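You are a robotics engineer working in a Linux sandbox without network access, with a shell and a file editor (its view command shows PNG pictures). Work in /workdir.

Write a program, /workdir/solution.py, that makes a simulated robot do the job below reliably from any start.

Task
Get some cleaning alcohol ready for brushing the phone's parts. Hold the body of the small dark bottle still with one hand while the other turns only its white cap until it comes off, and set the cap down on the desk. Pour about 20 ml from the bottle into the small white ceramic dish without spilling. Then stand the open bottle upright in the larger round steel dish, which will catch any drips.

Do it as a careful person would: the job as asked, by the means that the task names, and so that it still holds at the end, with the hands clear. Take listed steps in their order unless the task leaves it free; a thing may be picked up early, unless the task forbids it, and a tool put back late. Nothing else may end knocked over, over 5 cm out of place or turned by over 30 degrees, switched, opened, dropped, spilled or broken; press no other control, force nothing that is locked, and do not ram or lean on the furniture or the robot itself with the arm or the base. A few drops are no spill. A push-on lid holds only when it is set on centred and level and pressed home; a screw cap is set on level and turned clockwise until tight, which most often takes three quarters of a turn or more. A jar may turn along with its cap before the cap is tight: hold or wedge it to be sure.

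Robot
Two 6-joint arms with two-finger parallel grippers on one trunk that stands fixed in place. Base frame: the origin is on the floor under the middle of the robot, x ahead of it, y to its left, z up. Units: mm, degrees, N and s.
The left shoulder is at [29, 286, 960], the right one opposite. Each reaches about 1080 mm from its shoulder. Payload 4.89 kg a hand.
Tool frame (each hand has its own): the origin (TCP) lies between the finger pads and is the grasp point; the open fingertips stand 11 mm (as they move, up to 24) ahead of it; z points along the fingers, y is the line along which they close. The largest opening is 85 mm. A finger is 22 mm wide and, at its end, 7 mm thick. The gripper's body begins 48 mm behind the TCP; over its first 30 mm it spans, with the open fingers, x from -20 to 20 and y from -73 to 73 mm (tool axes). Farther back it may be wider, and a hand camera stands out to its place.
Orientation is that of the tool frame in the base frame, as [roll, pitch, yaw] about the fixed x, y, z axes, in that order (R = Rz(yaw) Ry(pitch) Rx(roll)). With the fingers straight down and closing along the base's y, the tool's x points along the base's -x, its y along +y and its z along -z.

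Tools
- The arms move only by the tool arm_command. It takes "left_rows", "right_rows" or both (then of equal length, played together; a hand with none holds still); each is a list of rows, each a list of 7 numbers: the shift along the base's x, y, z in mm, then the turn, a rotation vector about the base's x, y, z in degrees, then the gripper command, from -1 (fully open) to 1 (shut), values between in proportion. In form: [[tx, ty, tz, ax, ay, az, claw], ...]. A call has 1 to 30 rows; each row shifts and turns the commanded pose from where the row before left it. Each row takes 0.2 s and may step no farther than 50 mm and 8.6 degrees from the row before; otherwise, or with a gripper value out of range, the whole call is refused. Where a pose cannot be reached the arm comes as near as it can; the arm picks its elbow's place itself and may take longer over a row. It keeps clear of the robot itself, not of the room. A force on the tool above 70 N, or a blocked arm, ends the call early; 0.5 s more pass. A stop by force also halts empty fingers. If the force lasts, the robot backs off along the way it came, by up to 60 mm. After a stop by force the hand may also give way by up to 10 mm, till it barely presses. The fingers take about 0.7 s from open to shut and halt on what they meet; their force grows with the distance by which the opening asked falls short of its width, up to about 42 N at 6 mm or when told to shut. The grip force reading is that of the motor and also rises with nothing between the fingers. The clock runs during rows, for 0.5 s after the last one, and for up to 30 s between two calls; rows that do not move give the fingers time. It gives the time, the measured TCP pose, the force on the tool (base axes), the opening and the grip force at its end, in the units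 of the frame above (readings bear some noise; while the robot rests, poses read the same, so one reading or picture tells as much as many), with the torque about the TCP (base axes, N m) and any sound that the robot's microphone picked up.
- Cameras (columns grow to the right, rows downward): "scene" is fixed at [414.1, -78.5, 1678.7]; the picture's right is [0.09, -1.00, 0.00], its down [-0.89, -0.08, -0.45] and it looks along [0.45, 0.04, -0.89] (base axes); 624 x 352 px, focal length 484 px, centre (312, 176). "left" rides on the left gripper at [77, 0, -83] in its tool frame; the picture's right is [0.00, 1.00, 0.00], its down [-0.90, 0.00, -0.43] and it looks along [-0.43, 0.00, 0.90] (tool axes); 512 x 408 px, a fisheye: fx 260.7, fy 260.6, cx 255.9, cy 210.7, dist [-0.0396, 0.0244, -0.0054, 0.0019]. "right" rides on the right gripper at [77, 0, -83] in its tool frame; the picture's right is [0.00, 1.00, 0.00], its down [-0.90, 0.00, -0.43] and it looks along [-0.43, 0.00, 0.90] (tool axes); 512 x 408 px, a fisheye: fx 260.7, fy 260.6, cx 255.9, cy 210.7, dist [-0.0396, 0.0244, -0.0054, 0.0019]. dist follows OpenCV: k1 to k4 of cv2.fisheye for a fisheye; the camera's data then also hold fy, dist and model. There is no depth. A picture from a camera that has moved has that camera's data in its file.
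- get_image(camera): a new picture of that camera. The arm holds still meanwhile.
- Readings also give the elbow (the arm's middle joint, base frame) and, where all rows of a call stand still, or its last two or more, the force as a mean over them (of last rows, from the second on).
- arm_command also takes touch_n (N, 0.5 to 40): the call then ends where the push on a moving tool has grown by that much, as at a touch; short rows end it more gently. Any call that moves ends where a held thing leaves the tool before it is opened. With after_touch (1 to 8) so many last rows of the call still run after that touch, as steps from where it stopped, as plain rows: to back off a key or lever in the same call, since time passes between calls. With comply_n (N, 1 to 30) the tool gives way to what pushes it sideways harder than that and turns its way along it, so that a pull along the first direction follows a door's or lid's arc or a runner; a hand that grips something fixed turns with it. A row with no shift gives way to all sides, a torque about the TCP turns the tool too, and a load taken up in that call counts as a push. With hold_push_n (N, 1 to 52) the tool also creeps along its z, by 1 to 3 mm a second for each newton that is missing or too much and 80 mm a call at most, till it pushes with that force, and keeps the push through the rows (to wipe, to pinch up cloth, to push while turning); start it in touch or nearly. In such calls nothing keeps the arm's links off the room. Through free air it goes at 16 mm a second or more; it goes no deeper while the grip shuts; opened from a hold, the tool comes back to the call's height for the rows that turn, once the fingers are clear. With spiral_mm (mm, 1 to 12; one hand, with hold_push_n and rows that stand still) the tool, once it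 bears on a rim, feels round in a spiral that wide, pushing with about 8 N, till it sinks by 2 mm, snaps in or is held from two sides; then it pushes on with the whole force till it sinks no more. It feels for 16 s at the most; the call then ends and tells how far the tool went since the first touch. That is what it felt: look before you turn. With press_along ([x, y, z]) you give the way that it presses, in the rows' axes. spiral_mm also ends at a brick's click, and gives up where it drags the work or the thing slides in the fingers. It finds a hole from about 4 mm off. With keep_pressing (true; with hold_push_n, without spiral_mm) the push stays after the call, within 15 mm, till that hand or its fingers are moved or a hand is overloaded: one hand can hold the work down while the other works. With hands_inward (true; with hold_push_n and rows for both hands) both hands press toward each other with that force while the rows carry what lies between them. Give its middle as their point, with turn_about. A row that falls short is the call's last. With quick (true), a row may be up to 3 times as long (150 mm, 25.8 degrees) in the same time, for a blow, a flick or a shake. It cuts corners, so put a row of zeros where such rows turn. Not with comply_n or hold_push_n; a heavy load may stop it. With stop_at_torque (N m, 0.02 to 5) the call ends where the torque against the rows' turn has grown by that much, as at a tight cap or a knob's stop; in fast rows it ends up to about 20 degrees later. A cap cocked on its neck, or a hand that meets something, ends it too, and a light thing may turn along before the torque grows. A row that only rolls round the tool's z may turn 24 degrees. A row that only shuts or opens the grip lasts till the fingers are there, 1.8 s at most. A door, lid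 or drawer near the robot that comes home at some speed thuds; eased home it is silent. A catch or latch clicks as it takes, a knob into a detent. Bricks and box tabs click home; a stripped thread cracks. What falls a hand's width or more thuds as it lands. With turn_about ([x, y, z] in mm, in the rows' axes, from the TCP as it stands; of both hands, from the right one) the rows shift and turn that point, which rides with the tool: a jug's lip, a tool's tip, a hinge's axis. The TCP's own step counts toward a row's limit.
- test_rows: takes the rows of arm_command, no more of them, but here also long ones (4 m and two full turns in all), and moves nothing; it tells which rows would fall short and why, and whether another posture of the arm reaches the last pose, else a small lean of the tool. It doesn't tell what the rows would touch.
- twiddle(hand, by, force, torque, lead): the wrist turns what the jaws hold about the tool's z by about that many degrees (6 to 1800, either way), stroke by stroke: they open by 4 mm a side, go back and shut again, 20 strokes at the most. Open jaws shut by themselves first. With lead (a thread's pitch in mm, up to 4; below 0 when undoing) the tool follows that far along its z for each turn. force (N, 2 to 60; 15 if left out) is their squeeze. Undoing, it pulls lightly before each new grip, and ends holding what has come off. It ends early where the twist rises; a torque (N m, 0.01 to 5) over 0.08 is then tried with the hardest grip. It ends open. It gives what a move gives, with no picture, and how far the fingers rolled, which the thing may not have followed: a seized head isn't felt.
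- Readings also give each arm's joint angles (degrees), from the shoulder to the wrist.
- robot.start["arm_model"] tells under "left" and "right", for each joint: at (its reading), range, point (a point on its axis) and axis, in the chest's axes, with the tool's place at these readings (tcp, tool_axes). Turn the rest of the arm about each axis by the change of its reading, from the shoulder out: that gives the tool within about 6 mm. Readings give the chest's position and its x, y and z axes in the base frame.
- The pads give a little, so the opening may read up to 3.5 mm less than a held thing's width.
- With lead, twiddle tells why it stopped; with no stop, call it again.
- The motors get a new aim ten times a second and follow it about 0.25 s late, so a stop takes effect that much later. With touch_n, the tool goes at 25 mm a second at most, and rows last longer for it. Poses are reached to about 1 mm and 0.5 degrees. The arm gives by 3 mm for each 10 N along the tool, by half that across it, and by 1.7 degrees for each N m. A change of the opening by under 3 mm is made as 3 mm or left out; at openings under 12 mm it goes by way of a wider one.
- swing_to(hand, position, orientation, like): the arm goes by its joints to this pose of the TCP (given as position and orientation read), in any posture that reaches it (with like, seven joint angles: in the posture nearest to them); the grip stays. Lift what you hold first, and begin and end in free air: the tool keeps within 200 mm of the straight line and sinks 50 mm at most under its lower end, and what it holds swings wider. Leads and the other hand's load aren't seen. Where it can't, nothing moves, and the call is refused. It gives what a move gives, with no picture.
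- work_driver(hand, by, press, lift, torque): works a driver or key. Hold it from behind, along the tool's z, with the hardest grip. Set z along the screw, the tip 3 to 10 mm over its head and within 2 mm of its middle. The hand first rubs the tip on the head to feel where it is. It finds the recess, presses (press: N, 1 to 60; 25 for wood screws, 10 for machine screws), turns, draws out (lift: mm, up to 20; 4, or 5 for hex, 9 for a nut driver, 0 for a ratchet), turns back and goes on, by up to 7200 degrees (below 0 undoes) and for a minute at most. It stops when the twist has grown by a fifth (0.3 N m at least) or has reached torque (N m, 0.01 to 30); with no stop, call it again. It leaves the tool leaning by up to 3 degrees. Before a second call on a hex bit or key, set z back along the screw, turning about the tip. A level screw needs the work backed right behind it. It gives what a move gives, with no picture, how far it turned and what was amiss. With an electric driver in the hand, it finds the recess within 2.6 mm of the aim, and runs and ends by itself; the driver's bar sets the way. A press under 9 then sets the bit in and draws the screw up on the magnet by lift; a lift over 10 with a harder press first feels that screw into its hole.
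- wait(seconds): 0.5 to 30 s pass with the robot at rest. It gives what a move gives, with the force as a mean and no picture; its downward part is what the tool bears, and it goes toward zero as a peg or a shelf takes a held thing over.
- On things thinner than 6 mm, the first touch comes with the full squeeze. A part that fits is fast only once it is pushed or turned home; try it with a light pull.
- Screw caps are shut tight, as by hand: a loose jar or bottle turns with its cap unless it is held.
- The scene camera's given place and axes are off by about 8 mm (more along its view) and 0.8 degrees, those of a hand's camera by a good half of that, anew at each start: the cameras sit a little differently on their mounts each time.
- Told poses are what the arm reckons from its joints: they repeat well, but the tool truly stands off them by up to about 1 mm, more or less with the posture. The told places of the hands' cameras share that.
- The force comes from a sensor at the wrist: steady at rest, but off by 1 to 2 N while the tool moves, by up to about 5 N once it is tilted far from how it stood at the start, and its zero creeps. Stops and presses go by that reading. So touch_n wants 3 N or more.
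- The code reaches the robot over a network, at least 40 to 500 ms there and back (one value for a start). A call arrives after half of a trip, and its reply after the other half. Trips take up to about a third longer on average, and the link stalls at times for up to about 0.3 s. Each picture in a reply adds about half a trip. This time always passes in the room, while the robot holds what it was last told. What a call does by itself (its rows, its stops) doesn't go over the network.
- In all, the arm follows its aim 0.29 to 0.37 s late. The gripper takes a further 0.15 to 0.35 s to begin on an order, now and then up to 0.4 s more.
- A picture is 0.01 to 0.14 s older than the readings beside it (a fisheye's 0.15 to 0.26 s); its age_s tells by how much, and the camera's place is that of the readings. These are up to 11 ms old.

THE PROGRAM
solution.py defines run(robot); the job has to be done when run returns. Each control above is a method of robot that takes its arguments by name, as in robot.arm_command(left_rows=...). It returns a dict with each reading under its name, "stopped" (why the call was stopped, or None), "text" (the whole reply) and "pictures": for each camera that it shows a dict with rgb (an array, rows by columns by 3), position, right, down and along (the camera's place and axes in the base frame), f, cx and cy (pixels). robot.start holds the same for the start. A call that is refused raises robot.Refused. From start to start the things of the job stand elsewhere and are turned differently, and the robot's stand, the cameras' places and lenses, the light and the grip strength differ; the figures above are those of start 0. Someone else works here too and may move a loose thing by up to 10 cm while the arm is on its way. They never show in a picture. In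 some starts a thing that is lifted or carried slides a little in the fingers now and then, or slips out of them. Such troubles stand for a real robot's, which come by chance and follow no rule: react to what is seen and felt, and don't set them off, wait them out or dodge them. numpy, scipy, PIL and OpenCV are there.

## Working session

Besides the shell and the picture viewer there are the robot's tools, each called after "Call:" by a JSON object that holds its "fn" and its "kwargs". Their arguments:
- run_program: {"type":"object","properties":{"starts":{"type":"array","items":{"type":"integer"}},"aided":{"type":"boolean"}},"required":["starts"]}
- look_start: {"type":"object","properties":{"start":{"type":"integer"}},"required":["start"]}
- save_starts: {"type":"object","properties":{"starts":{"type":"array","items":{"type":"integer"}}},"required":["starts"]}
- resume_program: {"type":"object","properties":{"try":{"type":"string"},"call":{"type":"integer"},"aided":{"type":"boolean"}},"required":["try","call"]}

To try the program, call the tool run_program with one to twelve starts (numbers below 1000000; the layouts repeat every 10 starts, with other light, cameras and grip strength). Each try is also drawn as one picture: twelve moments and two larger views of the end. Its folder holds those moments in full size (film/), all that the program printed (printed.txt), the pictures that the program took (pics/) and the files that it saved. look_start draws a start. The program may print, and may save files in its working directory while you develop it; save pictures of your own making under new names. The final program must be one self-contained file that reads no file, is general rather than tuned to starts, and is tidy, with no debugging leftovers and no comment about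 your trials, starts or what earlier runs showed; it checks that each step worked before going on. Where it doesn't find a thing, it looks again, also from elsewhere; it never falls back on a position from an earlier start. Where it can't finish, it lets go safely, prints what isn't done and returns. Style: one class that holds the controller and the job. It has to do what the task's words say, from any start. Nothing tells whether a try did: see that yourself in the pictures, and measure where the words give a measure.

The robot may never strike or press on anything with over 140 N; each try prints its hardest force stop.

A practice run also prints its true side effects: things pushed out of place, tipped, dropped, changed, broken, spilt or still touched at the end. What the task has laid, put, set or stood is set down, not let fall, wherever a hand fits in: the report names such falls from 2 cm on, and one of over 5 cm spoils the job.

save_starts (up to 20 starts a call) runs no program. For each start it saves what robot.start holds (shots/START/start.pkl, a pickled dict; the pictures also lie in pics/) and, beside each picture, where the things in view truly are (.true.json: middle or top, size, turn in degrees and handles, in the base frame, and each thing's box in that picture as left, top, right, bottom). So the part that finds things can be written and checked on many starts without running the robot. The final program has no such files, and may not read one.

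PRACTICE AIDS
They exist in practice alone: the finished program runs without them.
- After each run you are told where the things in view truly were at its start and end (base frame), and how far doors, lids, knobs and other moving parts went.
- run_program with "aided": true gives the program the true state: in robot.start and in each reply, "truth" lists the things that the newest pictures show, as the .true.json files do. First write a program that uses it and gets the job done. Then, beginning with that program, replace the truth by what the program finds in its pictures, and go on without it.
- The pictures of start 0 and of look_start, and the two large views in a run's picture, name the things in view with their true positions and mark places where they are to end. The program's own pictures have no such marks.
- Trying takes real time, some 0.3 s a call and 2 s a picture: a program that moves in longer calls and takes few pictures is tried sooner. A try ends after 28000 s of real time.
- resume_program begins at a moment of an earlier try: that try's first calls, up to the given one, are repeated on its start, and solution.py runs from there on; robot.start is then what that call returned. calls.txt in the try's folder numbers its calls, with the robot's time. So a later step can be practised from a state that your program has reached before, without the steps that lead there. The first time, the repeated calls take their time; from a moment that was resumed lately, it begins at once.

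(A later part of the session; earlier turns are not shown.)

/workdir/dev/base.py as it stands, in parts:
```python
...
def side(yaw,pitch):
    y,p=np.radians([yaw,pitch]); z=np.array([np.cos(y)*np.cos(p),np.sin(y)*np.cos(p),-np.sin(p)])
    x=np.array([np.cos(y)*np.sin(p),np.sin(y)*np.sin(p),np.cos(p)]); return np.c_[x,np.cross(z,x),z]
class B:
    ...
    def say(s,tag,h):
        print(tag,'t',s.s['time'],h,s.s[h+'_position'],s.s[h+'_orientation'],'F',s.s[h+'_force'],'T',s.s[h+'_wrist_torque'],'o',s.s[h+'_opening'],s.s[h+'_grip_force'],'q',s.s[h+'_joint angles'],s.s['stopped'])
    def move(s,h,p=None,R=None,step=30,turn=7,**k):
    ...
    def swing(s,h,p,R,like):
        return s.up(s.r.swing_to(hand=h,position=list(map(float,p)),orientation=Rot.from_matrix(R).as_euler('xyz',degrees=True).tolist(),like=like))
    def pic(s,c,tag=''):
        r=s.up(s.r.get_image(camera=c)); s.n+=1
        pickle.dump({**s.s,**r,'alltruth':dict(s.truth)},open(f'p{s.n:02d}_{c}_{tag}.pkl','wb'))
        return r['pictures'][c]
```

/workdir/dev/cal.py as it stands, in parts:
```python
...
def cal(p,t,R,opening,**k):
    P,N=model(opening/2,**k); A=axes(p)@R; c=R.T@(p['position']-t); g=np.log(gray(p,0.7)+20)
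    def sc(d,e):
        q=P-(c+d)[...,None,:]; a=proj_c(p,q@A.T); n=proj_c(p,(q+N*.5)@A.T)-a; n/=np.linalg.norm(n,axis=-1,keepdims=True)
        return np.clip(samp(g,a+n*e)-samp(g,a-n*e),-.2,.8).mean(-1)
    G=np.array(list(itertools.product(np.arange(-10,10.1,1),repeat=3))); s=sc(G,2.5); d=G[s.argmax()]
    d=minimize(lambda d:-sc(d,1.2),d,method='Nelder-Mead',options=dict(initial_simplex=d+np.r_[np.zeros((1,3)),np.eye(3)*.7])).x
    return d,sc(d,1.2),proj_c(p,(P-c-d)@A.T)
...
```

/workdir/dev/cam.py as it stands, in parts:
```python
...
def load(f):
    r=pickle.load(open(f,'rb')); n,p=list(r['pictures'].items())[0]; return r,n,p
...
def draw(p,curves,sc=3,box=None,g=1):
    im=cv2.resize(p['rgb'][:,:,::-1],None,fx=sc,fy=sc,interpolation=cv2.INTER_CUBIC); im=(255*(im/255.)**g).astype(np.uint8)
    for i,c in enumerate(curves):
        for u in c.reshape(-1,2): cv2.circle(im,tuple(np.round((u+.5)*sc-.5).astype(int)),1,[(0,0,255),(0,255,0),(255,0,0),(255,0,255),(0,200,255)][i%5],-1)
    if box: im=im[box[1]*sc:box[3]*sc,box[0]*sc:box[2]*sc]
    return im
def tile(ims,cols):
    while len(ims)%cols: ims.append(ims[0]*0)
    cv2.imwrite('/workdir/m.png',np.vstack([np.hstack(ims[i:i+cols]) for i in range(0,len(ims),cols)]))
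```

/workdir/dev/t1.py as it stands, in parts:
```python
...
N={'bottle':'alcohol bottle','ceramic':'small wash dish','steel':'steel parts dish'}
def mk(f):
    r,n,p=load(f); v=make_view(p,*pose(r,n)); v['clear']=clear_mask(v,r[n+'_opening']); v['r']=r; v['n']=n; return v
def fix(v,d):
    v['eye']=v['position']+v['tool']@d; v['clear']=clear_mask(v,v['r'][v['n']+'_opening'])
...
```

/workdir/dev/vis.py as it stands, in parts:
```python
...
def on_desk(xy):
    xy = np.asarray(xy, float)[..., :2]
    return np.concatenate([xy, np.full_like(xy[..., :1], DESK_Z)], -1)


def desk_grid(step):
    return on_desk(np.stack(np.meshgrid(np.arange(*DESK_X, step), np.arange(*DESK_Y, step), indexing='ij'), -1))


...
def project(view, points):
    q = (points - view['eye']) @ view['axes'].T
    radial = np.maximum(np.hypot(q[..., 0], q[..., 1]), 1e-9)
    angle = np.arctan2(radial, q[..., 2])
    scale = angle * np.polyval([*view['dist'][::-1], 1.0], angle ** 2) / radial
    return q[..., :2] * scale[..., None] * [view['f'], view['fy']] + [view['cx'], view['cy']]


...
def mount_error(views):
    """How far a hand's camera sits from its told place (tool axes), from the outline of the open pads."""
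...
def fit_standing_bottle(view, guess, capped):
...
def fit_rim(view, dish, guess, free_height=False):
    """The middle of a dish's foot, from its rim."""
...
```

```bash
cd /workdir; cat dev/base.py; cat dev/e5.py; cat dev/t1.py; cat dev/cal.py; cat dev/cam.py; cat dev/kin.py
```

```text
import numpy as np, pickle, json
from scipy.spatial.transform import Rotation as Rot
np.set_printoptions(precision=1,suppress=True,linewidth=160)
def side(yaw,pitch):
    y,p=np.radians([yaw,pitch]); z=np.array([np.cos(y)*np.cos(p),np.sin(y)*np.cos(p),-np.sin(p)])
    x=np.array([np.cos(y)*np.sin(p),np.sin(y)*np.sin(p),np.cos(p)]); return np.c_[x,np.cross(z,x),z]
class B:
    def __init__(s,robot):
        s.r=robot; s.s=dict(robot.start); s.claw={h:1-2*min(robot.start[h+'_opening'],85)/85 for h in('left','right')}; s.n=0; s.truth={}; s.up(robot.start)
    def up(s,r):
        s.s.update(r)
        for t in r.get('truth') or []: s.truth[t['name']]=t
        return r
    def pose(s,h): return np.array(s.s[h+'_position'],float),Rot.from_euler('xyz',s.s[h+'_orientation'],degrees=True).as_matrix()
    def say(s,tag,h):
        print(tag,'t',s.s['time'],h,s.s[h+'_position'],s.s[h+'_orientation'],'F',s.s[h+'_force'],'T',s.s[h+'_wrist_torque'],'o',s.s[h+'_opening'],s.s[h+'_grip_force'],'q',s.s[h+'_joint angles'],s.s['stopped'])
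    def move(s,h,p=None,R=None,step=30,turn=7,**k):
        p0,R0=s.pose(h); p=p0 if p is None else np.array(p,float); R=R0 if R is None else R
        d=p-p0; w=Rot.from_matrix(R@R0.T).as_rotvec(degrees=True)
        n=int(max(1,np.ceil(np.linalg.norm(d)/step),np.ceil(np.linalg.norm(w)/turn)))
        rows=[[*(d/n),*(w/n),s.claw[h]]]*n
        for i in range(0,n,30):
            r=s.up(s.r.arm_command(**{h+'_rows':rows[i:i+30]},**k))
            if r['stopped']: print('STOP',r['stopped']); break
        return r
    def grip(s,h,mm):
        s.claw[h]=1-2*mm/85
        return s.up(s.r.arm_command(**{h+'_rows':[[0]*6+[s.claw[h]]]*3}))
    def swing(s,h,p,R,like):
        return s.up(s.r.swing_to(hand=h,position=list(map(float,p)),orientation=Rot.from_matrix(R).as_euler('xyz',degrees=True).tolist(),like=like))
    def pic(s,c,tag=''):
        r=s.up(s.r.get_image(camera=c)); s.n+=1
        pickle.dump({**s.s,**r,'alltruth':dict(s.truth)},open(f'p{s.n:02d}_{c}_{tag}.pkl','wb'))
        return r['pictures'][c]
def run(robot):
    b=B(robot)
    b.move('left',[740,300,1000],side(180,90),step=45); b.pic('left','s1')
    b.swing('right',[600,-300,980],side(0,35),[0,10,0,100,0,-90,0]); b.pic('right','s1')
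    b.move('right',[620,-30,980],side(20,35),step=45); b.pic('right','s2')
    P=np.array(b.truth['alcohol bottle']['centre']); P[2]=810
    d=P[:2]-[60,-420]; D=np.linalg.norm(d)
    if D>1020:
        b.move('left',[P[0]-40,P[1],950],side(180,90),step=45); b.pic('left','b1')
        b.move('left',[P[0],P[1],905],side(180,90),step=45); b.pic('left','b2'); return
    R=side(np.degrees(np.arctan2(d[1],d[0])-np.arcsin(127/D)),10)
    b.move('right',P-120*R[:,2]+[0,0,40],R,step=45); b.pic('right','pre')
    Q=np.array(b.truth['alcohol bottle']['centre']); Q[2]=810; print('moved',Q-P); P=Q
    b.move('right',P-45*R[:,2],R,step=20); b.pic('right','near')
    b.move('right',P,R,step=15); b.grip('right',0); b.say('grip','right'); b.pic('right','held')
    for i in range(3):
        b.move('right',P+[0,0,12],R,step=12); b.move('right',P+[-10,60,12],R,step=12); b.pic('right','carry'); b.say('c','right'); print(b.truth['alcohol bottle'])
        b.move('right',P+[0,0,12],R,step=12)
from vis import *
import glob,pickle,time,sys
from cam import load,pose,draw,tile
np.set_printoptions(precision=1,suppress=True,linewidth=170)
N={'bottle':'alcohol bottle','ceramic':'small wash dish','steel':'steel parts dish'}
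def mk(f):
    r,n,p=load(f); v=make_view(p,*pose(r,n)); v['clear']=clear_mask(v,r[n+'_opening']); v['r']=r; v['n']=n; return v
def fix(v,d):
    v['eye']=v['position']+v['tool']@d; v['clear']=clear_mask(v,v['r'][v['n']+'_opening'])
if __name__=='__main__':
  ims=[]
  for s in range(20,30):
    V=[mk(f) for f in sorted(glob.glob(f'../runs/006_start{s}/p0[2-5]_right*'))]
    T={k:on_desk(V[1]['r']['alltruth'][n]['centre']) for k,n in N.items()}
    ds=[mount_error(V[:k]) for k in range(2,len(V)+1)]+[mount_error(V[-1:])]
    print(s,[(str(d),round(q,2)) for d,q in ds])
    for v in V: fix(v,ds[-2][0])
    for k in N:
        t=time.time(); p,q=find(k,V[:2]); o=f'   {k:8s}{(p-T[k])[:2]} {q:.2f} {time.time()-t:.1f}s|'
        for v in V:
            p1,q1=find(k,[v],T[k])
            if p1 is None: o+=' - |'; continue
            p2,q2=fit_standing_bottle(v,p1,True) if k=='bottle' else fit_rim(v,k,p1)
            o+=f' {q1:.2f} {(p2-T[k])[:2]} {q2:.2f}|'
        print(o)
    if s<24: v=dict(V[-1]); v['rgb']=(v['rgb']*(.5+.5*v['clear'][...,None])).astype(np.uint8); ims.append(draw(v,[],1))
  tile(ims,4)
from cam import *
import itertools
from scipy.optimize import minimize
np.set_printoptions(precision=3,suppress=True)
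def model(half,W=11,T=7,Z=11,L=37):
    P=[];N=[]
    for s in(1,-1):
        for y in np.linspace(1,T-1,5): P.append([W,s*(half+y),Z]); N.append([0,0,1])
        for x in np.linspace(-W+2,W-2,7): P.append([x,s*half,Z]); N.append([0,0,1])
        for z in np.linspace(Z-L+4,Z-3,8): P.append([-W,s*half,z]); N.append([-1,0,0])
        for z in np.linspace(Z-7,Z-1.5,4): P.append([W,s*(half+T),z]); N.append([0,s,0])
    return np.array(P,float),np.array(N,float)
def cal(p,t,R,opening,**k):
    P,N=model(opening/2,**k); A=axes(p)@R; c=R.T@(p['position']-t); g=np.log(gray(p,0.7)+20)
    def sc(d,e):
        q=P-(c+d)[...,None,:]; a=proj_c(p,q@A.T); n=proj_c(p,(q+N*.5)@A.T)-a; n/=np.linalg.norm(n,axis=-1,keepdims=True)
        return np.clip(samp(g,a+n*e)-samp(g,a-n*e),-.2,.8).mean(-1)
    G=np.array(list(itertools.product(np.arange(-10,10.1,1),repeat=3))); s=sc(G,2.5); d=G[s.argmax()]
    d=minimize(lambda d:-sc(d,1.2),d,method='Nelder-Mead',options=dict(initial_simplex=d+np.r_[np.zeros((1,3)),np.eye(3)*.7])).x
    return d,sc(d,1.2),proj_c(p,(P-c-d)@A.T)
if __name__=='__main__':
    D=[];ims=[]
    for i in range(20):
        r=pickle.load(open(f'../shots/{i}/start.pkl','rb'))
        for n in('left','right'):
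            p=r['pictures'][n]; t,R=pose(r,n); d,s,uv=cal(p,t,R,r[n+'_opening']); D.append(d)
            if i<5: print(i,n,R.T@(p['position']-t),(axes(p)@R).ravel(),d,round(s,2))
            if i<3: ims.append(draw(p,[uv],3,(100,230,410,370)))
    print(np.mean(D,0),np.std(D,0)); tile(ims,2)
import numpy as np, pickle, cv2
from scipy.spatial.transform import Rotation as Rot
def load(f):
    r=pickle.load(open(f,'rb')); n,p=list(r['pictures'].items())[0]; return r,n,p
def axes(p): return np.array([p['right'],p['down'],p['along']])
def proj_c(p,q):
    if 'dist' not in p: return q[...,:2]/q[...,2:]*p['f']+[p['cx'],p['cy']]
    r=np.hypot(q[...,0],q[...,1]); t=np.arctan2(r,q[...,2]); k=p['dist']; t2=t*t
    d=t*(1+t2*(k[0]+t2*(k[1]+t2*(k[2]+t2*k[3]))))/np.maximum(r,1e-9)
    return np.stack([q[...,0]*d*p['f']+p['cx'],q[...,1]*d*p['fy']+p['cy']],-1)
def proj(p,X): return proj_c(p,(np.asarray(X,float)-p['position'])@axes(p).T)
def ray_c(p,uv):
    uv=np.asarray(uv,float); x=(uv[...,0]-p['cx'])/p['f']; y=(uv[...,1]-p['cy'])/p['fy']; d=np.hypot(x,y); t=d.copy(); k=p['dist']
    for i in range(8): t2=t*t; t=d/(1+t2*(k[0]+t2*(k[1]+t2*(k[2]+t2*k[3]))))
    return np.stack([x/d*np.sin(t),y/d*np.sin(t),np.cos(t)],-1)
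def pose(r,h): return np.array(r[h+'_position'],float),Rot.from_euler('xyz',r[h+'_orientation'],degrees=True).as_matrix()
def circ(c,r,n=72):
    a=np.linspace(0,2*np.pi,n,endpoint=False); return np.asarray(c,float)+r*np.c_[np.cos(a),np.sin(a),0*a]
from scipy.ndimage import map_coordinates
def samp(im,uv):
    sh=uv.shape[:-1]; u=uv.reshape(-1,2)
    return map_coordinates(im,[u[:,1],u[:,0]],order=1,mode='nearest').reshape(sh)
def gray(p,s=0.8): return cv2.GaussianBlur(p['rgb'].astype(np.float32).mean(2),(0,0),s)
def draw(p,curves,sc=3,box=None,g=1):
    im=cv2.resize(p['rgb'][:,:,::-1],None,fx=sc,fy=sc,interpolation=cv2.INTER_CUBIC); im=(255*(im/255.)**g).astype(np.uint8)
    for i,c in enumerate(curves):
        for u in c.reshape(-1,2): cv2.circle(im,tuple(np.round((u+.5)*sc-.5).astype(int)),1,[(0,0,255),(0,255,0),(255,0,0),(255,0,255),(0,200,255)][i%5],-1)
    if box: im=im[box[1]*sc:box[3]*sc,box[0]*sc:box[2]*sc]
    return im
def tile(ims,cols):
    while len(ims)%cols: ims.append(ims[0]*0)
    cv2.imwrite('/workdir/m.png',np.vstack([np.hstack(ims[i:i+cols]) for i in range(0,len(ims),cols)]))
import numpy as np, pickle
from scipy.spatial.transform import Rotation as Rot
from scipy.optimize import least_squares
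S=pickle.load(open('/workdir/shots/0/start.pkl','rb'))
def fk(hand,q,pts=False):
    m=S['arm_model'][hand]; R=np.eye(3); t=np.zeros(3); P=[]
    for i in range(7):
        a=np.array(m['axis'][i],float); p=np.array(m['point'][i],float)
        P.append(R@p+t+[0,0,960])
        if not a.any(): continue
        r=Rot.from_rotvec(a/np.linalg.norm(a)*np.radians(q[i]-m['at'][i])).as_matrix()
        t=R@(p-r@p)+t; R=R@r
    out=R@np.array(m['tcp'])+t+[0,0,960], R@np.array(m['tool_axes']).T
    return (out+(np.array(P),)) if pts else out
def ik(hand,p,R,q0):
    rng=np.array(S['arm_model'][hand]['range'],float); rng[2]=[-1e-3,1e-3]
    def f(q):
        a,b=fk(hand,q); return np.r_[a-p,200*Rot.from_matrix(b@R.T).as_rotvec()]
    r=least_squares(f,np.clip(q0,rng[:,0]+1e-4,rng[:,1]-1e-4),bounds=(rng[:,0],rng[:,1]))
    return r.x,np.linalg.norm(r.fun)
def side(yaw,pitch):
    y,p=np.radians([yaw,pitch]); z=np.array([np.cos(y)*np.cos(p),np.sin(y)*np.cos(p),-np.sin(p)])
    x=np.array([np.cos(y)*np.sin(p),np.sin(y)*np.sin(p),np.cos(p)]); return np.c_[x,np.cross(z,x),z]
if __name__=='__main__':
    np.set_printoptions(precision=0,suppress=True,linewidth=150)
    rs=np.random.RandomState(0)
    for hand,p,R in [('right',[800,0,812],side(20,10)),('right',[600,-250,1000],side(10,40)),('left',[790,30,862],side(0,90)),('left',[790,30,862],side(180,90))]:
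        seen=[]
        rng=np.array(S['arm_model'][hand]['range'],float)
        for k in range(40):
            q,e=ik(hand,np.array(p),R,rs.uniform(rng[:,0],rng[:,1]))
            if e<2 and not any(np.abs(q-s).max()<3 for s in seen):
                seen.append(q); print(hand,p,q,fk(hand,q,True)[2][3:].ravel())
```

```bash
cd /workdir; cat dev/e4.py; cat dev/g4.py; ls runs; ls runs/005_start5 runs/004_start5 runs/006_start20; cat runs/005_start5/printed.txt | cut -c1-250; cat dev/cal2.py
```

```text
def run(robot):
    b=B(robot); b.claw['right']=1; b.claw['left']=-1
    R0=Rot.from_euler('xyz',[179.8, -80.1, 25.1],degrees=True).as_matrix()
    D=np.array([751,-277,779.]); Lh=865-811.6
    hd=np.radians(25+35); k=np.array([np.cos(hd),np.sin(hd),0])
    d=np.cross(k,[0,0,1])
    def at(th):
        Q=Rot.from_rotvec(k*np.radians(th)).as_matrix()
        lip=D-d*12+[0,0,max(22,15+113*np.cos(np.radians(th))-5)]
        return lip-Q@(np.array([0,0,Lh])+d*9),Q@R0
    for th in (82,84,86,88,90,92,94,97):
        p,R=at(th); b.move('right',p,R,step=15,turn=1); 
        for w in (0,2,6):
            if w: robot.wait(seconds=w)
            b.pic('right',f'{th}_{w}')
        print(th,b.s['time'],np.degrees(np.arccos((b.pose('right')[1]@R0.T)[2,2])),b.truth['alcohol bottle']['tilt'])
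    for th in (80,50,30):
        p,R=at(th); b.move('right',p,R,step=15,turn=4)
    b.move('right',[740,-200,900],R0,step=20); b.pic('right','up'); b.pic('scene')
from g2 import *
rows=[];names=[]
zs=np.arange(3,27,.1)
fs=sorted(glob.glob('../runs/005_start5/p*_right_[89]*'))
W=np.full((900,1800,3),255,np.uint8)
for k,f in enumerate(fs):
    p=get(f); x=np.array([751,-277.3,778.2])
    L=np.log(cv2.GaussianBlur(p['rgb'].astype(np.float32),(0,0),.6)+5); ch=(L[...,2]+L[...,1])/2-L[...,0]
    u=x[:2]-p['position'][:2]; a=np.arctan2(u[1],u[0])+np.radians(np.linspace(-70,70,80))
    P=np.stack([x[0]+(25.8+.32*zs[:,None])*np.cos(a),x[1]+(25.8+.32*zs[:,None])*np.sin(a),750+zs[:,None]+0*a],-1)
    pr=np.median(samp(ch,proj(p,P)),1); pr-=np.median(pr[zs>22]); br=np.median(samp(L.mean(2),proj(p,P)),1); br-=br[-30]
    ox,oy=300*(k%6),225*(k//6)
    for z in range(4,27,2): cv2.line(W,(ox+(z-3)*12,oy),(ox+(z-3)*12,oy+220),(200,200,200) if z%10 else (0,0,0))
    cv2.line(W,(ox,oy+150),(ox+290,oy+150),(200,200,200))
    cv2.polylines(W,[np.c_[ox+(zs-3)*12,oy+150-pr*600].astype(np.int32)],False,(255,0,0),2); cv2.polylines(W,[np.c_[ox+(zs-3)*12,oy+150-br*120].astype(np.int32)],False,(0,0,255),1)
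    cv2.putText(W,f[-8:-4],(ox+5,oy+20),0,.6,(0,0,0),2)
print(p['position']-x); cv2.imwrite('../m.png',W)
002_start5
003_start5
004_start5
005_start5
006_start20
006_start21
006_start22
006_start23
006_start24
006_start25
006_start26
006_start27
006_start28
006_start29
runs/004_start5:
calls.txt
film
film.png
p01_right_open.pkl
p02_right_open2.pkl
p03_left_cap.pkl
p04_left_side.pkl
p05_left_side2.pkl
p06_right_up.pkl
p07_right_60a.pkl
p08_left_60.pkl
p09_right_66a.pkl
p10_left_66.pkl
p11_right_70a.pkl
p12_left_70.pkl
p13_right_73a.pkl
p14_left_73.pkl
p15_right_76a.pkl
p16_left_76.pkl
p17_right_78a.pkl
p18_left_78.pkl
p19_right_80a.pkl
p20_left_80.pkl
p21_right_82a.pkl
p22_left_82.pkl
p23_left_side3.pkl
p24_right_up.pkl
p25_scene_.pkl
pics
printed.txt
solution.py

runs/005_start5:
calls.txt
film
film.png
p01_right_82_0.pkl
p02_right_82_2.pkl
p03_right_82_6.pkl
p04_right_84_0.pkl
p05_right_84_2.pkl
p06_right_84_6.pkl
p07_right_86_0.pkl
p08_right_86_2.pkl
p09_right_86_6.pkl
p10_right_88_0.pkl
p11_right_88_2.pkl
p12_right_88_6.pkl
p13_right_90_0.pkl
p14_right_90_2.pkl
p15_right_90_6.pkl
p16_right_92_0.pkl
p17_right_92_2.pkl
p18_right_92_6.pkl
p19_right_94_0.pkl
p20_right_94_2.pkl
p21_right_94_6.pkl
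p22_right_97_0.pkl
p23_right_97_2.pkl
p24_right_97_6.pkl
p25_right_up.pkl
p26_scene_.pkl
pics
printed.txt
solution.py

runs/006_start20:
calls.txt
film
film.png
p01_left_s1.pkl
p02_right_s1.pkl
p03_right_s2.pkl
p04_right_pre.pkl
p05_right_near.pkl
p06_right_held.pkl
p07_right_carry.pkl
p08_right_carry.pkl
p09_right_carry.pkl
pics
printed.txt
solution.py
82 192.8 81.86582005366833 80
84 205.2 84.32646419262743 83
86 217.4 85.91043840553914 84
88 229.8 88.14481115948959 87
90 242.1 89.91267276228524 88
92 254.4 91.9345244964087 90
94 266.9 94.09777879352026 93
97 279.3 96.98185106860237 95
from cam import *
import glob, itertools
from scipy.optimize import least_squares
np.set_printoptions(precision=2,suppress=True,linewidth=150)
from cal import cal
def model(half,m):
    W,T,Z,spl,W2=m; P=[];N=[];K=[]
    for s in(1,-1):
        for y in np.linspace(1.5,T-1.5,5): P.append([W,s*(half+y),Z]); N.append([0,0,1]);K.append(0)
        for x in np.linspace(-W2+2,W-2,7): P.append([x,s*half,Z]); N.append([0,0,1]);K.append(1)
        for z in np.linspace(Z-32,Z-3,8): P.append([-W2,s*(half+spl*(Z-z)),z]); N.append([-1,0,0]);K.append(2)
        for z in np.linspace(Z-7,Z-1.5,4): P.append([W,s*(half+T+spl*(Z-z)),z]); N.append([0,s,0]);K.append(3)
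    return np.array(P,float),np.array(N,float),np.array(K)
def edges(p,uv,n,w=4,sign=1):
    g=gray(p,0.6); ts=np.arange(-w,w+.01,.1); pr=samp(g,uv[:,None]+n[:,None]*ts[:,None]); d=cv2.GaussianBlur(np.gradient(pr,axis=1),(0,0),5,sigmaY=0.01)*10
    d=np.abs(d) if sign==0 else d*sign
    k=d.argmax(1); return uv+n*ts[k][:,None],d.max(1)
if __name__=='__main__':
    data=[]
    for f in sorted(glob.glob('../runs/006*/p05_right_near.pkl')):
        r,n,p=load(f); t,R=pose(r,n); d,s,uv=cal(p,t,R,85); A=axes(p)@R; c=R.T@(p['position']-t)
        P,N,K=model(42.5,[11,7,11,0.03,11]); q=P-c-d; a=proj_c(p,q@A.T)
        Tn=np.cross(N,np.where((K==1)[:,None],[0,1,0],np.where((K==0)[:,None],[1,0,0],np.where((K==2)[:,None],[0,1,0],[1,0,0]))))
        tt=proj_c(p,(q+Tn*.1)@A.T)-a; nn=tt[:,::-1]*[1,-1]; nn/=np.linalg.norm(nn,axis=1,keepdims=True); nn*=np.sign(((proj_c(p,(q+N*.1)@A.T)-a)*nn).sum(1))[:,None]
        e,w=edges(p,a,nn); data.append((p,A,c,d,e,nn,w>8,r[n+'_opening']))
    def res(x):
        out=[]
        for i,(p,A,c,d,e,nn,ok,o) in enumerate(data):
            P,N,K=model(42.5,[11,x[0],11,x[1],x[2]]); dd=x[3+6*i:9+6*i]
            a=proj_c(p,Rot.from_rotvec(dd[3:],degrees=True).apply(P-c-dd[:3])@A.T); out+= [((a-e)*nn).sum(1)*ok, dd[3:]/0.3*.3]
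        return np.concatenate(out)
    x=least_squares(res,np.r_[7,0.03,11,np.concatenate([np.r_[d[3],0,0,0] for d in data])],loss='soft_l1',f_scale=.3).x
    print(x[:3]*[1,100,1],np.median(np.abs(res(x))),[d[-1] for d in data]); print(x[3:].reshape(-1,6)); print(res(x).reshape(len(data),-1).mean(0))
```

```bash
cd /workdir; python3 -c "
import pickle,numpy as np
r=pickle.load(open('shots/0/start.pkl','rb'))
for k,v in r.items():
    if k=='pictures':
        for n,p in v.items(): print(n,{a:(b if a!='rgb' else b.shape) for a,b in p.items()})
    elif k!='text': print(k,v)
"; cat shots/0/pics/*scene*.true.json | head -c 2500
```

```text
stopped None
time 0.0
left_position [532.8, 172.8, 1110.8]
left_orientation [180.0, -0.1, 179.9]
left_force [0.0, 0.0, 0.0]
left_wrist_torque [0.0, 0.0, 0.0]
left_opening 85.1
left_grip_force 0.1
left_joint angles [13.1, 3.5, 0.0, 91.1, 94.5, 90.0, 13.0]
left_elbow [84.0, 407.0, 1383.9]
right_position [522.8, -202.7, 1097.2]
right_orientation [179.9, 0.1, 179.8]
right_force [0.0, 0.0, 0.0]
right_wrist_torque [0.0, 0.0, 0.0]
right_opening 85.1
right_grip_force 0.1
right_joint angles [10.0, 0.5, 0.0, 96.2, 96.8, 89.9, 10.1]
right_elbow [62.0, -411.8, 1385.0]
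chest position [0.3, -0.1, 959.9]
chest axes [[1.0, -0.0002, 0.0], [0.0002, 1.0, 0.0], [0.0, 0.0, 1.0]]
scene {'position': array([ 414.1,  -78.5, 1678.7]), 'right': array([ 0.0942, -0.9956,  0.    ]), 'down': array([-0.8898, -0.0842, -0.4485]), 'along': array([ 0.4465,  0.0422, -0.8938]), 'f': 483.6, 'cx': 312.0, 'cy': 176.0, 'age_s': 0.041, 'rgb': (352, 624, 3)}
right {'position': array([ 445.5, -202.1, 1180.1]), 'right': array([0.003 , 1.    , 0.0025]), 'down': array([ 0.9026, -0.0038,  0.4306]), 'along': array([ 0.4306,  0.001 , -0.9026]), 'f': 260.7, 'cx': 255.9, 'cy': 210.7, 'fy': 260.6, 'dist': array([-0.0396,  0.0244, -0.0054,  0.0019]), 'model': 'fisheye', 'age_s': 0.195, 'rgb': (408, 512, 3)}
left {'position': array([ 456. ,  173.5, 1194. ]), 'right': array([8.0e-04, 1.0e+00, 2.2e-03]), 'down': array([ 0.9037, -0.0016,  0.4281]), 'along': array([ 0.4281,  0.0016, -0.9037]), 'f': 260.7, 'cx': 255.9, 'cy': 210.7, 'fy': 260.6, 'dist': array([-0.0396,  0.0244, -0.0054,  0.0019]), 'model': 'fisheye', 'age_s': 0.164, 'rgb': (408, 512, 3)}
arm_model {'left': {'at': [13.05, 3.46, 0.0, 91.12, 94.51, 90.01, 12.98], 'range': [[-170.0, 170.0], [-95.0, 112.0], [0.0, 0.0], [2.0, 164.0], [-66.0, 273.0], [-170.0, 170.0], [-175.0, 175.0]], 'point': [[60.0, 420.0, 0.0], [28.8, 285.6, 0.0], [28.8, 285.6, 0.0], [83.4, 407.4, 424.2], [464.1, 319.1, 392.9], [435.4, 195.4, 392.9], [532.7, 172.9, 292.8]], 'axis': [[0.0, 0.0, -1.0], [0.2258, 0.9742, 0.0], [0.0, 0.0, 0.0], [0.2258, 0.9742, 0.0], [-0.2258, -0.9742, 0.0], [0.9742, -0.2258, -0.0013], [0.0012, -0.0005, 1.0]], 'slides': [False, False, False, False, False, False, False], 'tcp': [532.5, 173.0, 150.7], 'tool_axes': [[-1.0, 0.0012, 0.0012], [0.0012, 1.0, 0.0005], [-0.0012, 0.0005, -1.0]]}, 'right': {'at': [9.95, 0.5, 0.0, 96.19,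 96.8, 89.95, 10.14], 'range': [[-170.0, 170.0], [-95.0, 112.0], [0.0, 0.0], [2.0, 164.0], [-66.0, 273.0], [-170.0, 170.0], [-175.0, 175.0]], 'point': [[60.0, -420.0, 0.0], [36.2, -284.1, 0.0], [36.2, -284.1, 0.0], [62.4, -412.5, 425.0], [445.9, -345.2, 379.3], [424.0, -220.1, 379.3], [522.6, -202.7, 279.5]], 'axis': [[0.0, 0.0, 1.0], [-0.1728, 0.985, 0.0], [0.0, 0.0, 0.0], [-0.1728, 0.985, 0.0], [0.1728, -0.985, 0.0], [-0.985, -0.1728, -0.0018], [0.0017, 0.0012, -1.0]], 'slides': [False, False, False, False, False, False, False], 'tcp': [522.9, -202.5, 137.4], 'tool_axes': [[-1.0, 0.0033, -0.0017], [0.0033, 1.0, 0.0012], [0.0017, 0.0012, -1.0]]}}
{"time_s": 0.0, "things": [{"name": "alcohol bottle", "centre": [841.0, -53.0, 806.0], "size": [35.0, 35.0, 113.0], "yaw": 113.0, "tilt": 0, "foot_top_z": [750.0, 863.0], "box": [311, 170, 329, 198]}, {"name": "small wash dish", "centre": [782.0, -264.0, 765.0], "size": [80.0, 78.0, 29.0], "yaw": -15.0, "tilt": 0, "foot_top_z": [750.0, 779.0], "box": [402, 204, 442, 241]}, {"name": "steel parts dish", "centre": [825.0, 181.0, 771.0], "size": [150.0, 146.0, 42.0], "yaw": 18.0, "tilt": 0, "foot_top_z": [750.0, 792.0], "box": [169, 146, 243, 213]}, {"name": "bottle cap", "centre": [841.0, -53.0, 857.0], "size": [24.0, 24.0, 18.0], "yaw": 113.0, "tilt": 0, "foot_top_z": [848.0, 866.0], "box": [314, 160, 327, 175]}]}
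```

```bash
cd /workdir; cat dev/mont.py dev/crop.py; cd dev; python3 mont.py 3 1 ../runs/006_start20/p02*.pkl ../runs/006_start20/p03*.pkl ../runs/006_start20/p04*.pkl ../runs/006_start20/p05*.pkl ../runs/006_start20/p06*.pkl ../runs/005_start5/p13*.pkl 2>&1 | tail -3
```

```text
import sys,pickle,glob,cv2,numpy as np
def mont(files,out='/workdir/m.png',cols=3,scale=1.0):
    ims=[]
    for f in files:
        if f.endswith('pkl'): im=list(pickle.load(open(f,'rb'))['pictures'].values())[0]['rgb'][:,:,::-1]
        else: im=cv2.imread(f)
        c=np.zeros((408,512,3),np.uint8)
        if im.shape[1]>512: im=cv2.resize(im,(512,int(im.shape[0]*512/im.shape[1])),interpolation=cv2.INTER_AREA)
        c[:im.shape[0],:im.shape[1]]=im[:408]
        c=cv2.resize(c,None,fx=scale,fy=scale,interpolation=cv2.INTER_CUBIC if scale>1 else cv2.INTER_AREA)
        cv2.putText(c,f.split('/')[-1][:-4],(3,14),0,.5,(0,255,0),1); ims.append(c)
    while len(ims)%cols: ims.append(ims[0]*0)
    cv2.imwrite(out,np.vstack([np.hstack(ims[i:i+cols]) for i in range(0,len(ims),cols)]))
if __name__=='__main__': mont(sys.argv[3:],cols=int(sys.argv[1]),scale=float(sys.argv[2]))
import sys,pickle,cv2,numpy as np
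def load(f):
    if f.endswith('pkl'): return list(pickle.load(open(f,'rb'))['pictures'].values())[0]['rgb'][:,:,::-1]
    return cv2.imread(f)
cols=int(sys.argv[1]); sc=float(sys.argv[2]); x0,y0,x1,y1=map(int,sys.argv[3].split(',')); g=float(sys.argv[4])
ims=[]
for f in sys.argv[5:]:
    c=cv2.resize(load(f)[y0:y1,x0:x1],None,fx=sc,fy=sc,interpolation=cv2.INTER_CUBIC)
    c=(255*(c/255.)**g).astype(np.uint8)
    cv2.putText(c,f.split('/')[-1][:-4],(3,14),0,.5,(0,255,0),1); ims.append(c)
while len(ims)%cols: ims.append(ims[0]*0)
cv2.imwrite('/workdir/m.png',np.vstack([np.hstack(ims[i:i+cols]) for i in range(0,len(ims),cols)]))
```

View /workdir/m.png

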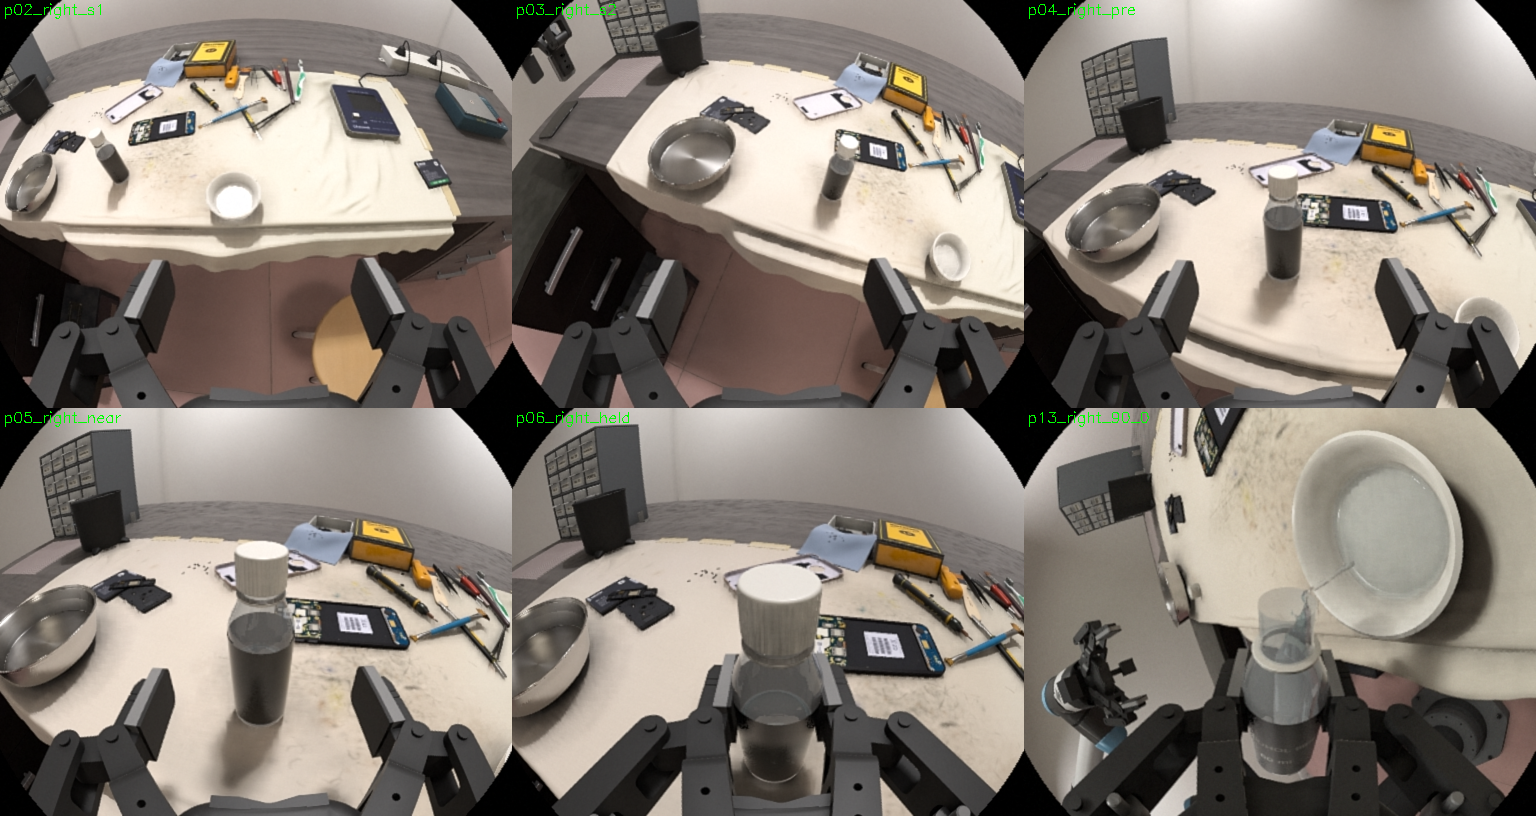

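```bash
cd /workdir/dev; cat > t2.py <<'E'
from t1 import *
from cal import cal
ims=[]
for s in range(20,30):
    V=[mk(f) for f in sorted(glob.glob(f'../runs/006_start{s}/p0[2-5]_right*'))]
    v=V[-1]; d=cal(v,v['tcp'],v['tool'],85)[0]
    for v in V: fix(v,d)
    g=desk_grid(2.0)[::-1,::-1]
    row=[]
    for v in V[:2]:
        uv=project(v,g).astype(np.float32); im=cv2.remap(v['rgb'][:,:,::-1],uv[...,0],uv[...,1],cv2.INTER_LINEAR)
        im=(255*(im/255.)**1.6).astype(np.uint8)
        for x in range(650,1030,50): cv2.putText(im,str(x),(0,int((1028-x)/2)+3),0,.3,(0,0,255),1)
        cv2.putText(im,str(s),(40,14),0,.5,(0,255,0),2)
        row.append(im)
    ims.append(np.hstack(row))
tile(ims[:5],1)
E
python3 t2.py
```

```text
(no output)
```

View /workdir/m.png

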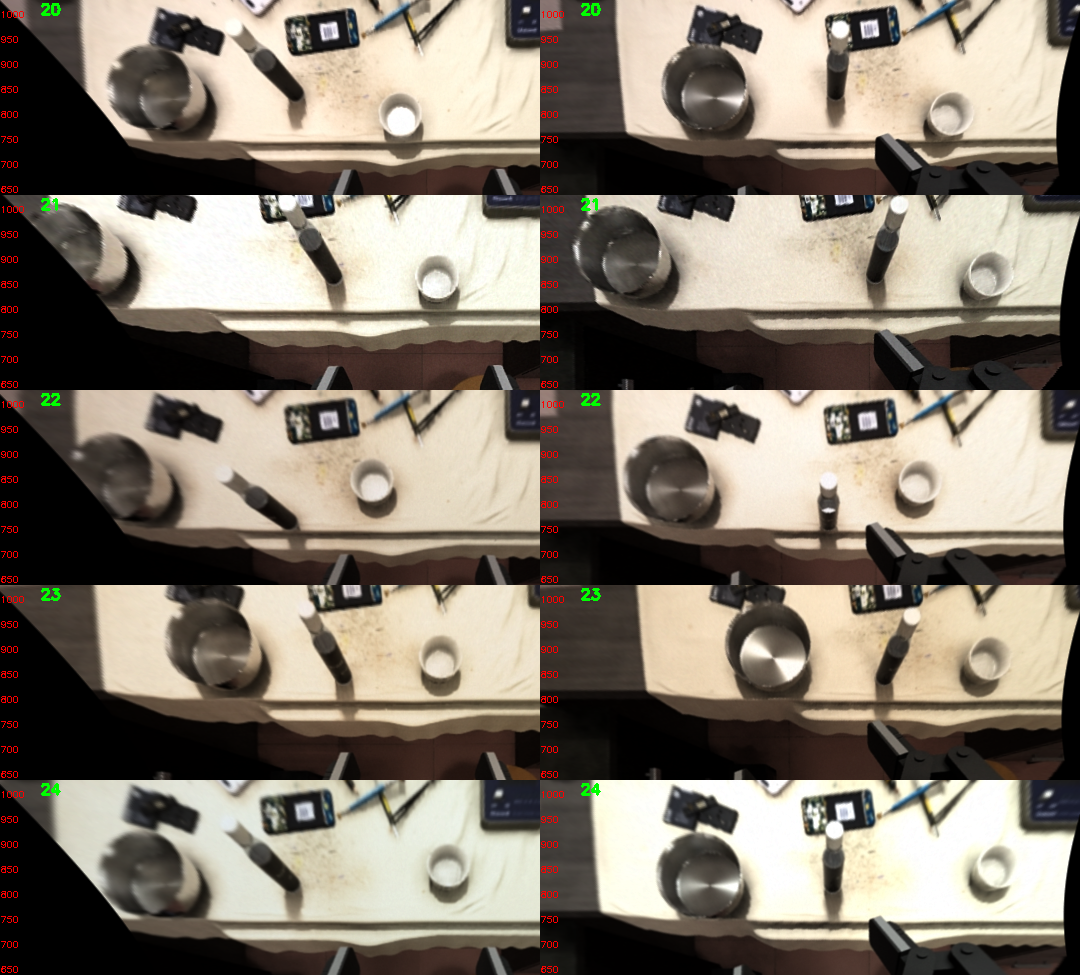

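```bash
cd /workdir/dev
cat > t3.py <<'E'
from t1 import *
from cal import cal
E={}
for s in range(20,30):
    if s==27: continue
    V=[mk(f) for f in sorted(glob.glob(f'../runs/006_start{s}/p0[2-5]_right*'))]
    T={k:on_desk(V[1]['r']['alltruth'][n]['centre']) for k,n in N.items()}
    for name in ('cal','me','calpre'):
        v=V[-1] if name!='calpre' else V[-2]
        d,q=cal(v,v['tcp'],v['tool'],85)[:2] if name!='me' else mount_error([v])
        o=f'{s} {name} {d} {q:.2f}'
        for v in V: fix(v,d)
        for k in N:
            for i,v in enumerate(V):
                p2,q2=fit_standing_bottle(v,T[k],True) if k=='bottle' else fit_rim(v,k,T[k])
                if q2>.42: E.setdefault((name,k,i),[]).append((p2-T[k])[:2])
        print(o)
for k in sorted(E): print(k,len(E[k]),np.mean(E[k],0),np.std(E[k],0))
E
python3 t3.py
```

```text
20 cal [-1.652 -4.099  5.466] 0.40
20 me [ 1.35  -4.05   4.575] 0.60
20 calpre [-1.638 -4.376  5.016] 0.37
21 cal [-0.402  6.169  9.429] 0.35
21 me [-2.775  3.9   12.525] 0.61
21 calpre [-0.524  5.996  8.884] 0.31
22 cal [ 0.341  2.468 -1.45 ] 0.34
22 me [ 2.55   2.775 -3.075] 0.58
22 calpre [ 5.329  0.15  -7.573] 0.27
23 cal [ 1.511  0.703 -0.661] 0.37
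23 me [ 4.425  0.75  -1.725] 0.60
23 calpre [ 1.691  0.589 -0.835] 0.34
24 cal [ 0.494  1.274 -0.041] 0.35
24 me [ 3.225  1.275 -1.2  ] 0.59
24 calpre [0.968 0.977 0.067] 0.33
25 cal [-4.622  2.722 -7.291] 0.43
25 me [-1.8    2.775 -8.4  ] 0.64
25 calpre [-4.349  2.512 -7.461] 0.38
26 cal [-1.856 -0.421  7.125] 0.40
26 me [ 0.975 -0.375  6.525] 0.53
26 calpre [-1.766 -0.481  6.885] 0.41
28 cal [0.142 5.241 4.75 ] 0.29
28 me [1.425 5.625 3.75 ] 0.51
28 calpre [ 4.174  3.518 -0.396] 0.27
29 cal [-7.983  1.941  4.397] 0.39
29 me [-5.1    1.95   3.675] 0.61
29 calpre [-7.795  1.971  4.351] 0.32
('cal', 'bottle', 0) 9 [1.611 0.403] [1.974 2.396]
('cal', 'bottle', 1) 9 [1.792 2.236] [2.933 1.665]
('cal', 'bottle', 2) 9 [1.444 0.708] [1.667 1.102]
('cal', 'bottle', 3) 9 [1.278 0.5  ] [0.839 0.745]
('cal', 'ceramic', 0) 7 [0.714 0.875] [2.044 1.947]
('cal', 'ceramic', 1) 8 [1.797 4.266] [4.165 3.339]
('cal', 'ceramic', 2) 3 [0.625 3.708] [1.303 0.514]
('cal', 'ceramic', 3) 2 [0.25 4.  ] [1.75 0.25]
('cal', 'steel', 0) 9 [1.972 1.583] [3.403 4.625]
('cal', 'steel', 1) 9 [0.375 2.417] [1.34  2.087]
('cal', 'steel', 2) 9 [1.569 2.792] [1.849 2.974]
('cal', 'steel', 3) 8 [0.562 1.875] [2.066 2.688]
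('calpre', 'bottle', 0) 9 [2.306 2.889] [2.183 3.518]
('calpre', 'bottle', 1) 9 [2.181 2.889] [2.735 2.239]
('calpre', 'bottle', 2) 9 [1.667 1.458] [1.639 1.613]
('calpre', 'bottle', 3) 9 [0.875 1.   ] [1.014 1.072]
('calpre', 'ceramic', 0) 7 [1.393 2.268] [2.095 1.855]
('calpre', 'ceramic', 1) 8 [2.031 3.797] [3.812 3.208]
('calpre', 'ceramic', 2) 3 [1.167 1.458] [0.948 2.199]
('calpre', 'ceramic', 3) 2 [0.5   1.938] [1.5   1.812]
('calpre', 'steel', 0) 9 [3.083 4.333] [3.728 5.091]
('calpre', 'steel', 1) 9 [0.75  4.306] [1.404 4.053]
('calpre', 'steel', 2) 9 [1.208 4.375] [1.55  4.089]
('calpre', 'steel', 3) 8 [0.734 4.203] [2.267 4.23 ]
('me', 'bottle', 0) 9 [3.958 2.556] [2.107 2.667]
('me', 'bottle', 1) 9 [3.847 2.806] [2.393 1.357]
('me', 'bottle', 2) 9 [3.722 1.736] [1.908 1.095]
('me', 'bottle', 3) 9 [2.472 1.028] [0.775 0.372]
('me', 'ceramic', 0) 8 [2.422 1.125] [2.128 1.641]
('me', 'ceramic', 1) 8 [3.312 3.672] [3.583 2.061]
('me', 'ceramic', 2) 4 [2.688 1.219] [1.41  0.877]
('me', 'ceramic', 3) 2 [1.625 1.375] [1.75  0.375]
('me', 'steel', 0) 9 [3.417 4.278] [2.405 4.399]
('me', 'steel', 1) 9 [2.583 3.944] [2.072 1.999]
('me', 'steel', 2) 9 [1.722 4.833] [2.393 2.851]
('me', 'steel', 3) 7 [1.589 5.196] [2.03  1.732]
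```

```bash
cd /workdir/dev; cat > t4.py <<'E'
from t1 import *
from cal import cal
ims=[]
for s in (21,22,25):
    v=mk(glob.glob(f'../runs/006_start{s}/p05_right*')[0]); d,q,uv=cal(v,v['tcp'],v['tool'],85)
    ims+= [draw(v,[uv],6,(95,225,215,365),.6),draw(v,[uv],6,(320,225,440,365),.6)]
ims=[cv2.resize(i,None,fx=.7,fy=.7,interpolation=cv2.INTER_AREA) for i in ims]
tile([ims[0],ims[2],ims[4],ims[1],ims[3],ims[5]],3)
E
python3 t4.py
```

```text
(no output)
```

View /workdir/m.png

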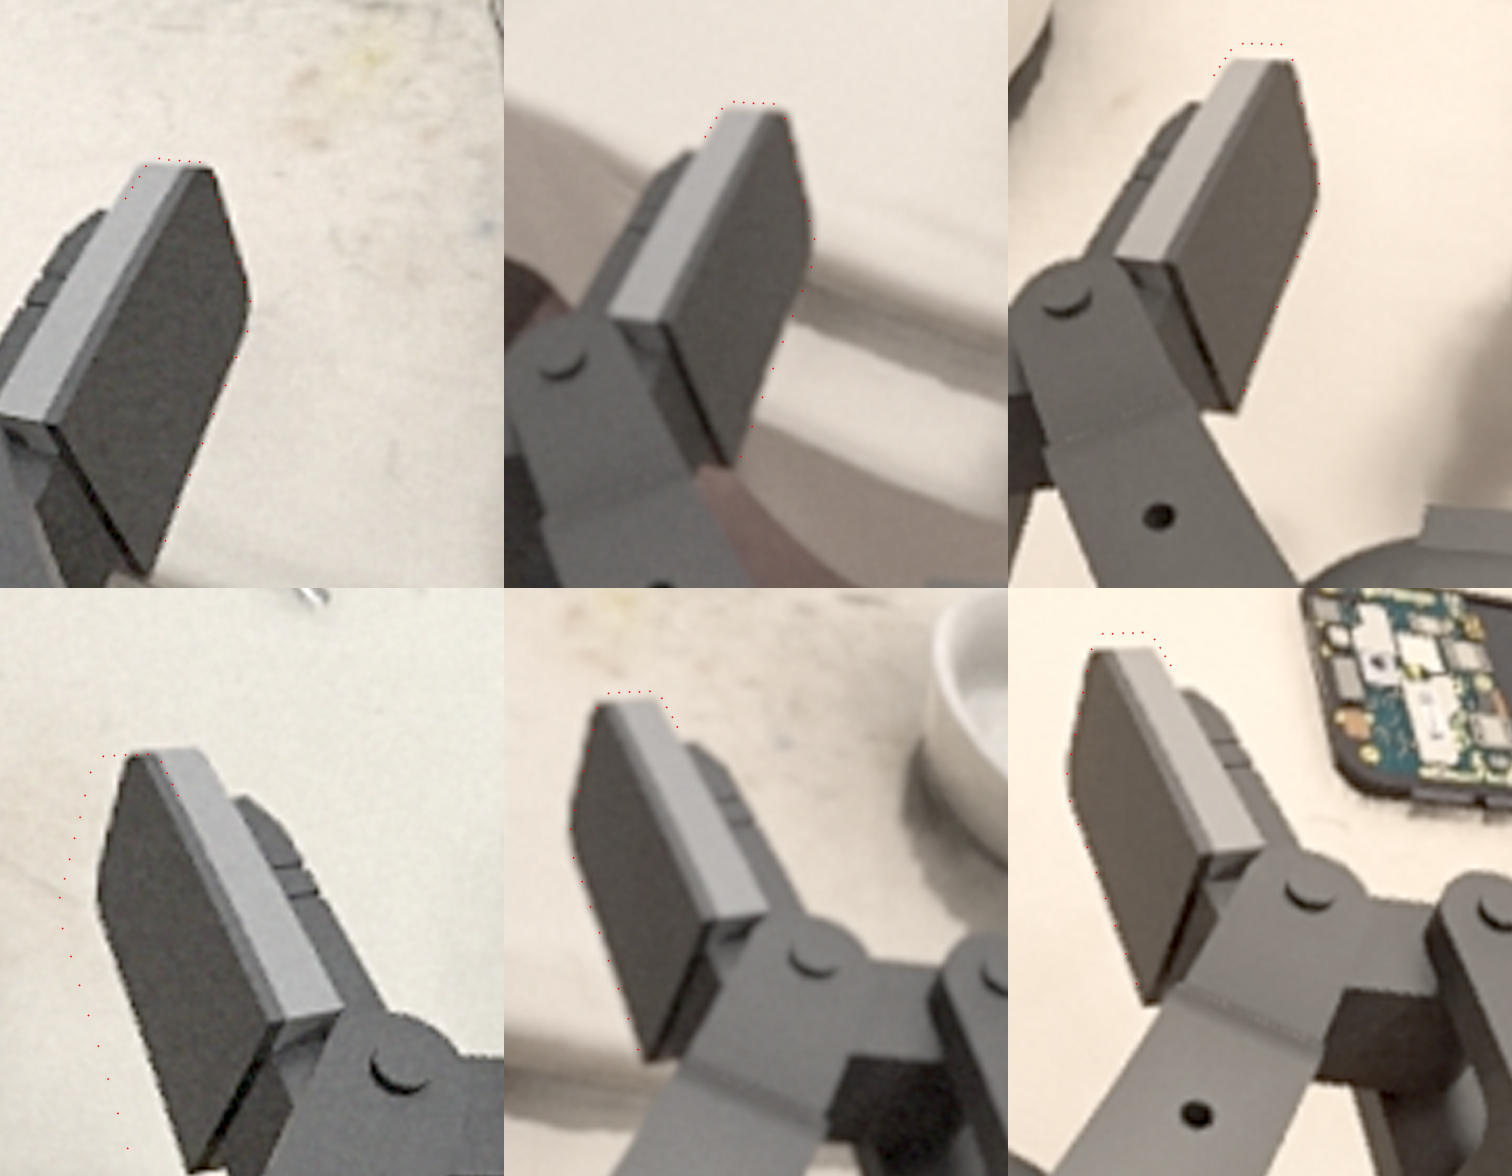

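```bash
cd /workdir/dev; cat > e6.py <<'E'
def run(robot):
    b=B(robot)
    for h,s in (('right',1),('left',-1)):
        like=[0,10,0,100,0,-90,0] if s>0 else [0,10,0,100,0,-90,0]
        b.swing(h,[600,-300*s,980],side(0,35),like); b.say('sw',h)
        X=b.truth['alcohol bottle']['centre'][0]
        for p,yaw,pitch,roll in (([700,-100,950],0,35,0),([760,-200,930],35,30,0),([760,0,930],-30,30,0),([780,-50,930],0,45,45),([780,-100,930],0,45,-45),([850,-100,950],0,70,0),([750,-100,900],0,10,0)):
            R=side(yaw*s,pitch)@Rot.from_euler('z',roll,degrees=True).as_matrix()
            b.move(h,[p[0],p[1]*s,p[2]+20],R,step=45); b.pic(h,'c')
        b.move(h,[600,-400*s,1000],side(0,35),step=45)
E
cat base.py e6.py > ../solution.py
```

```text
(no output)
```

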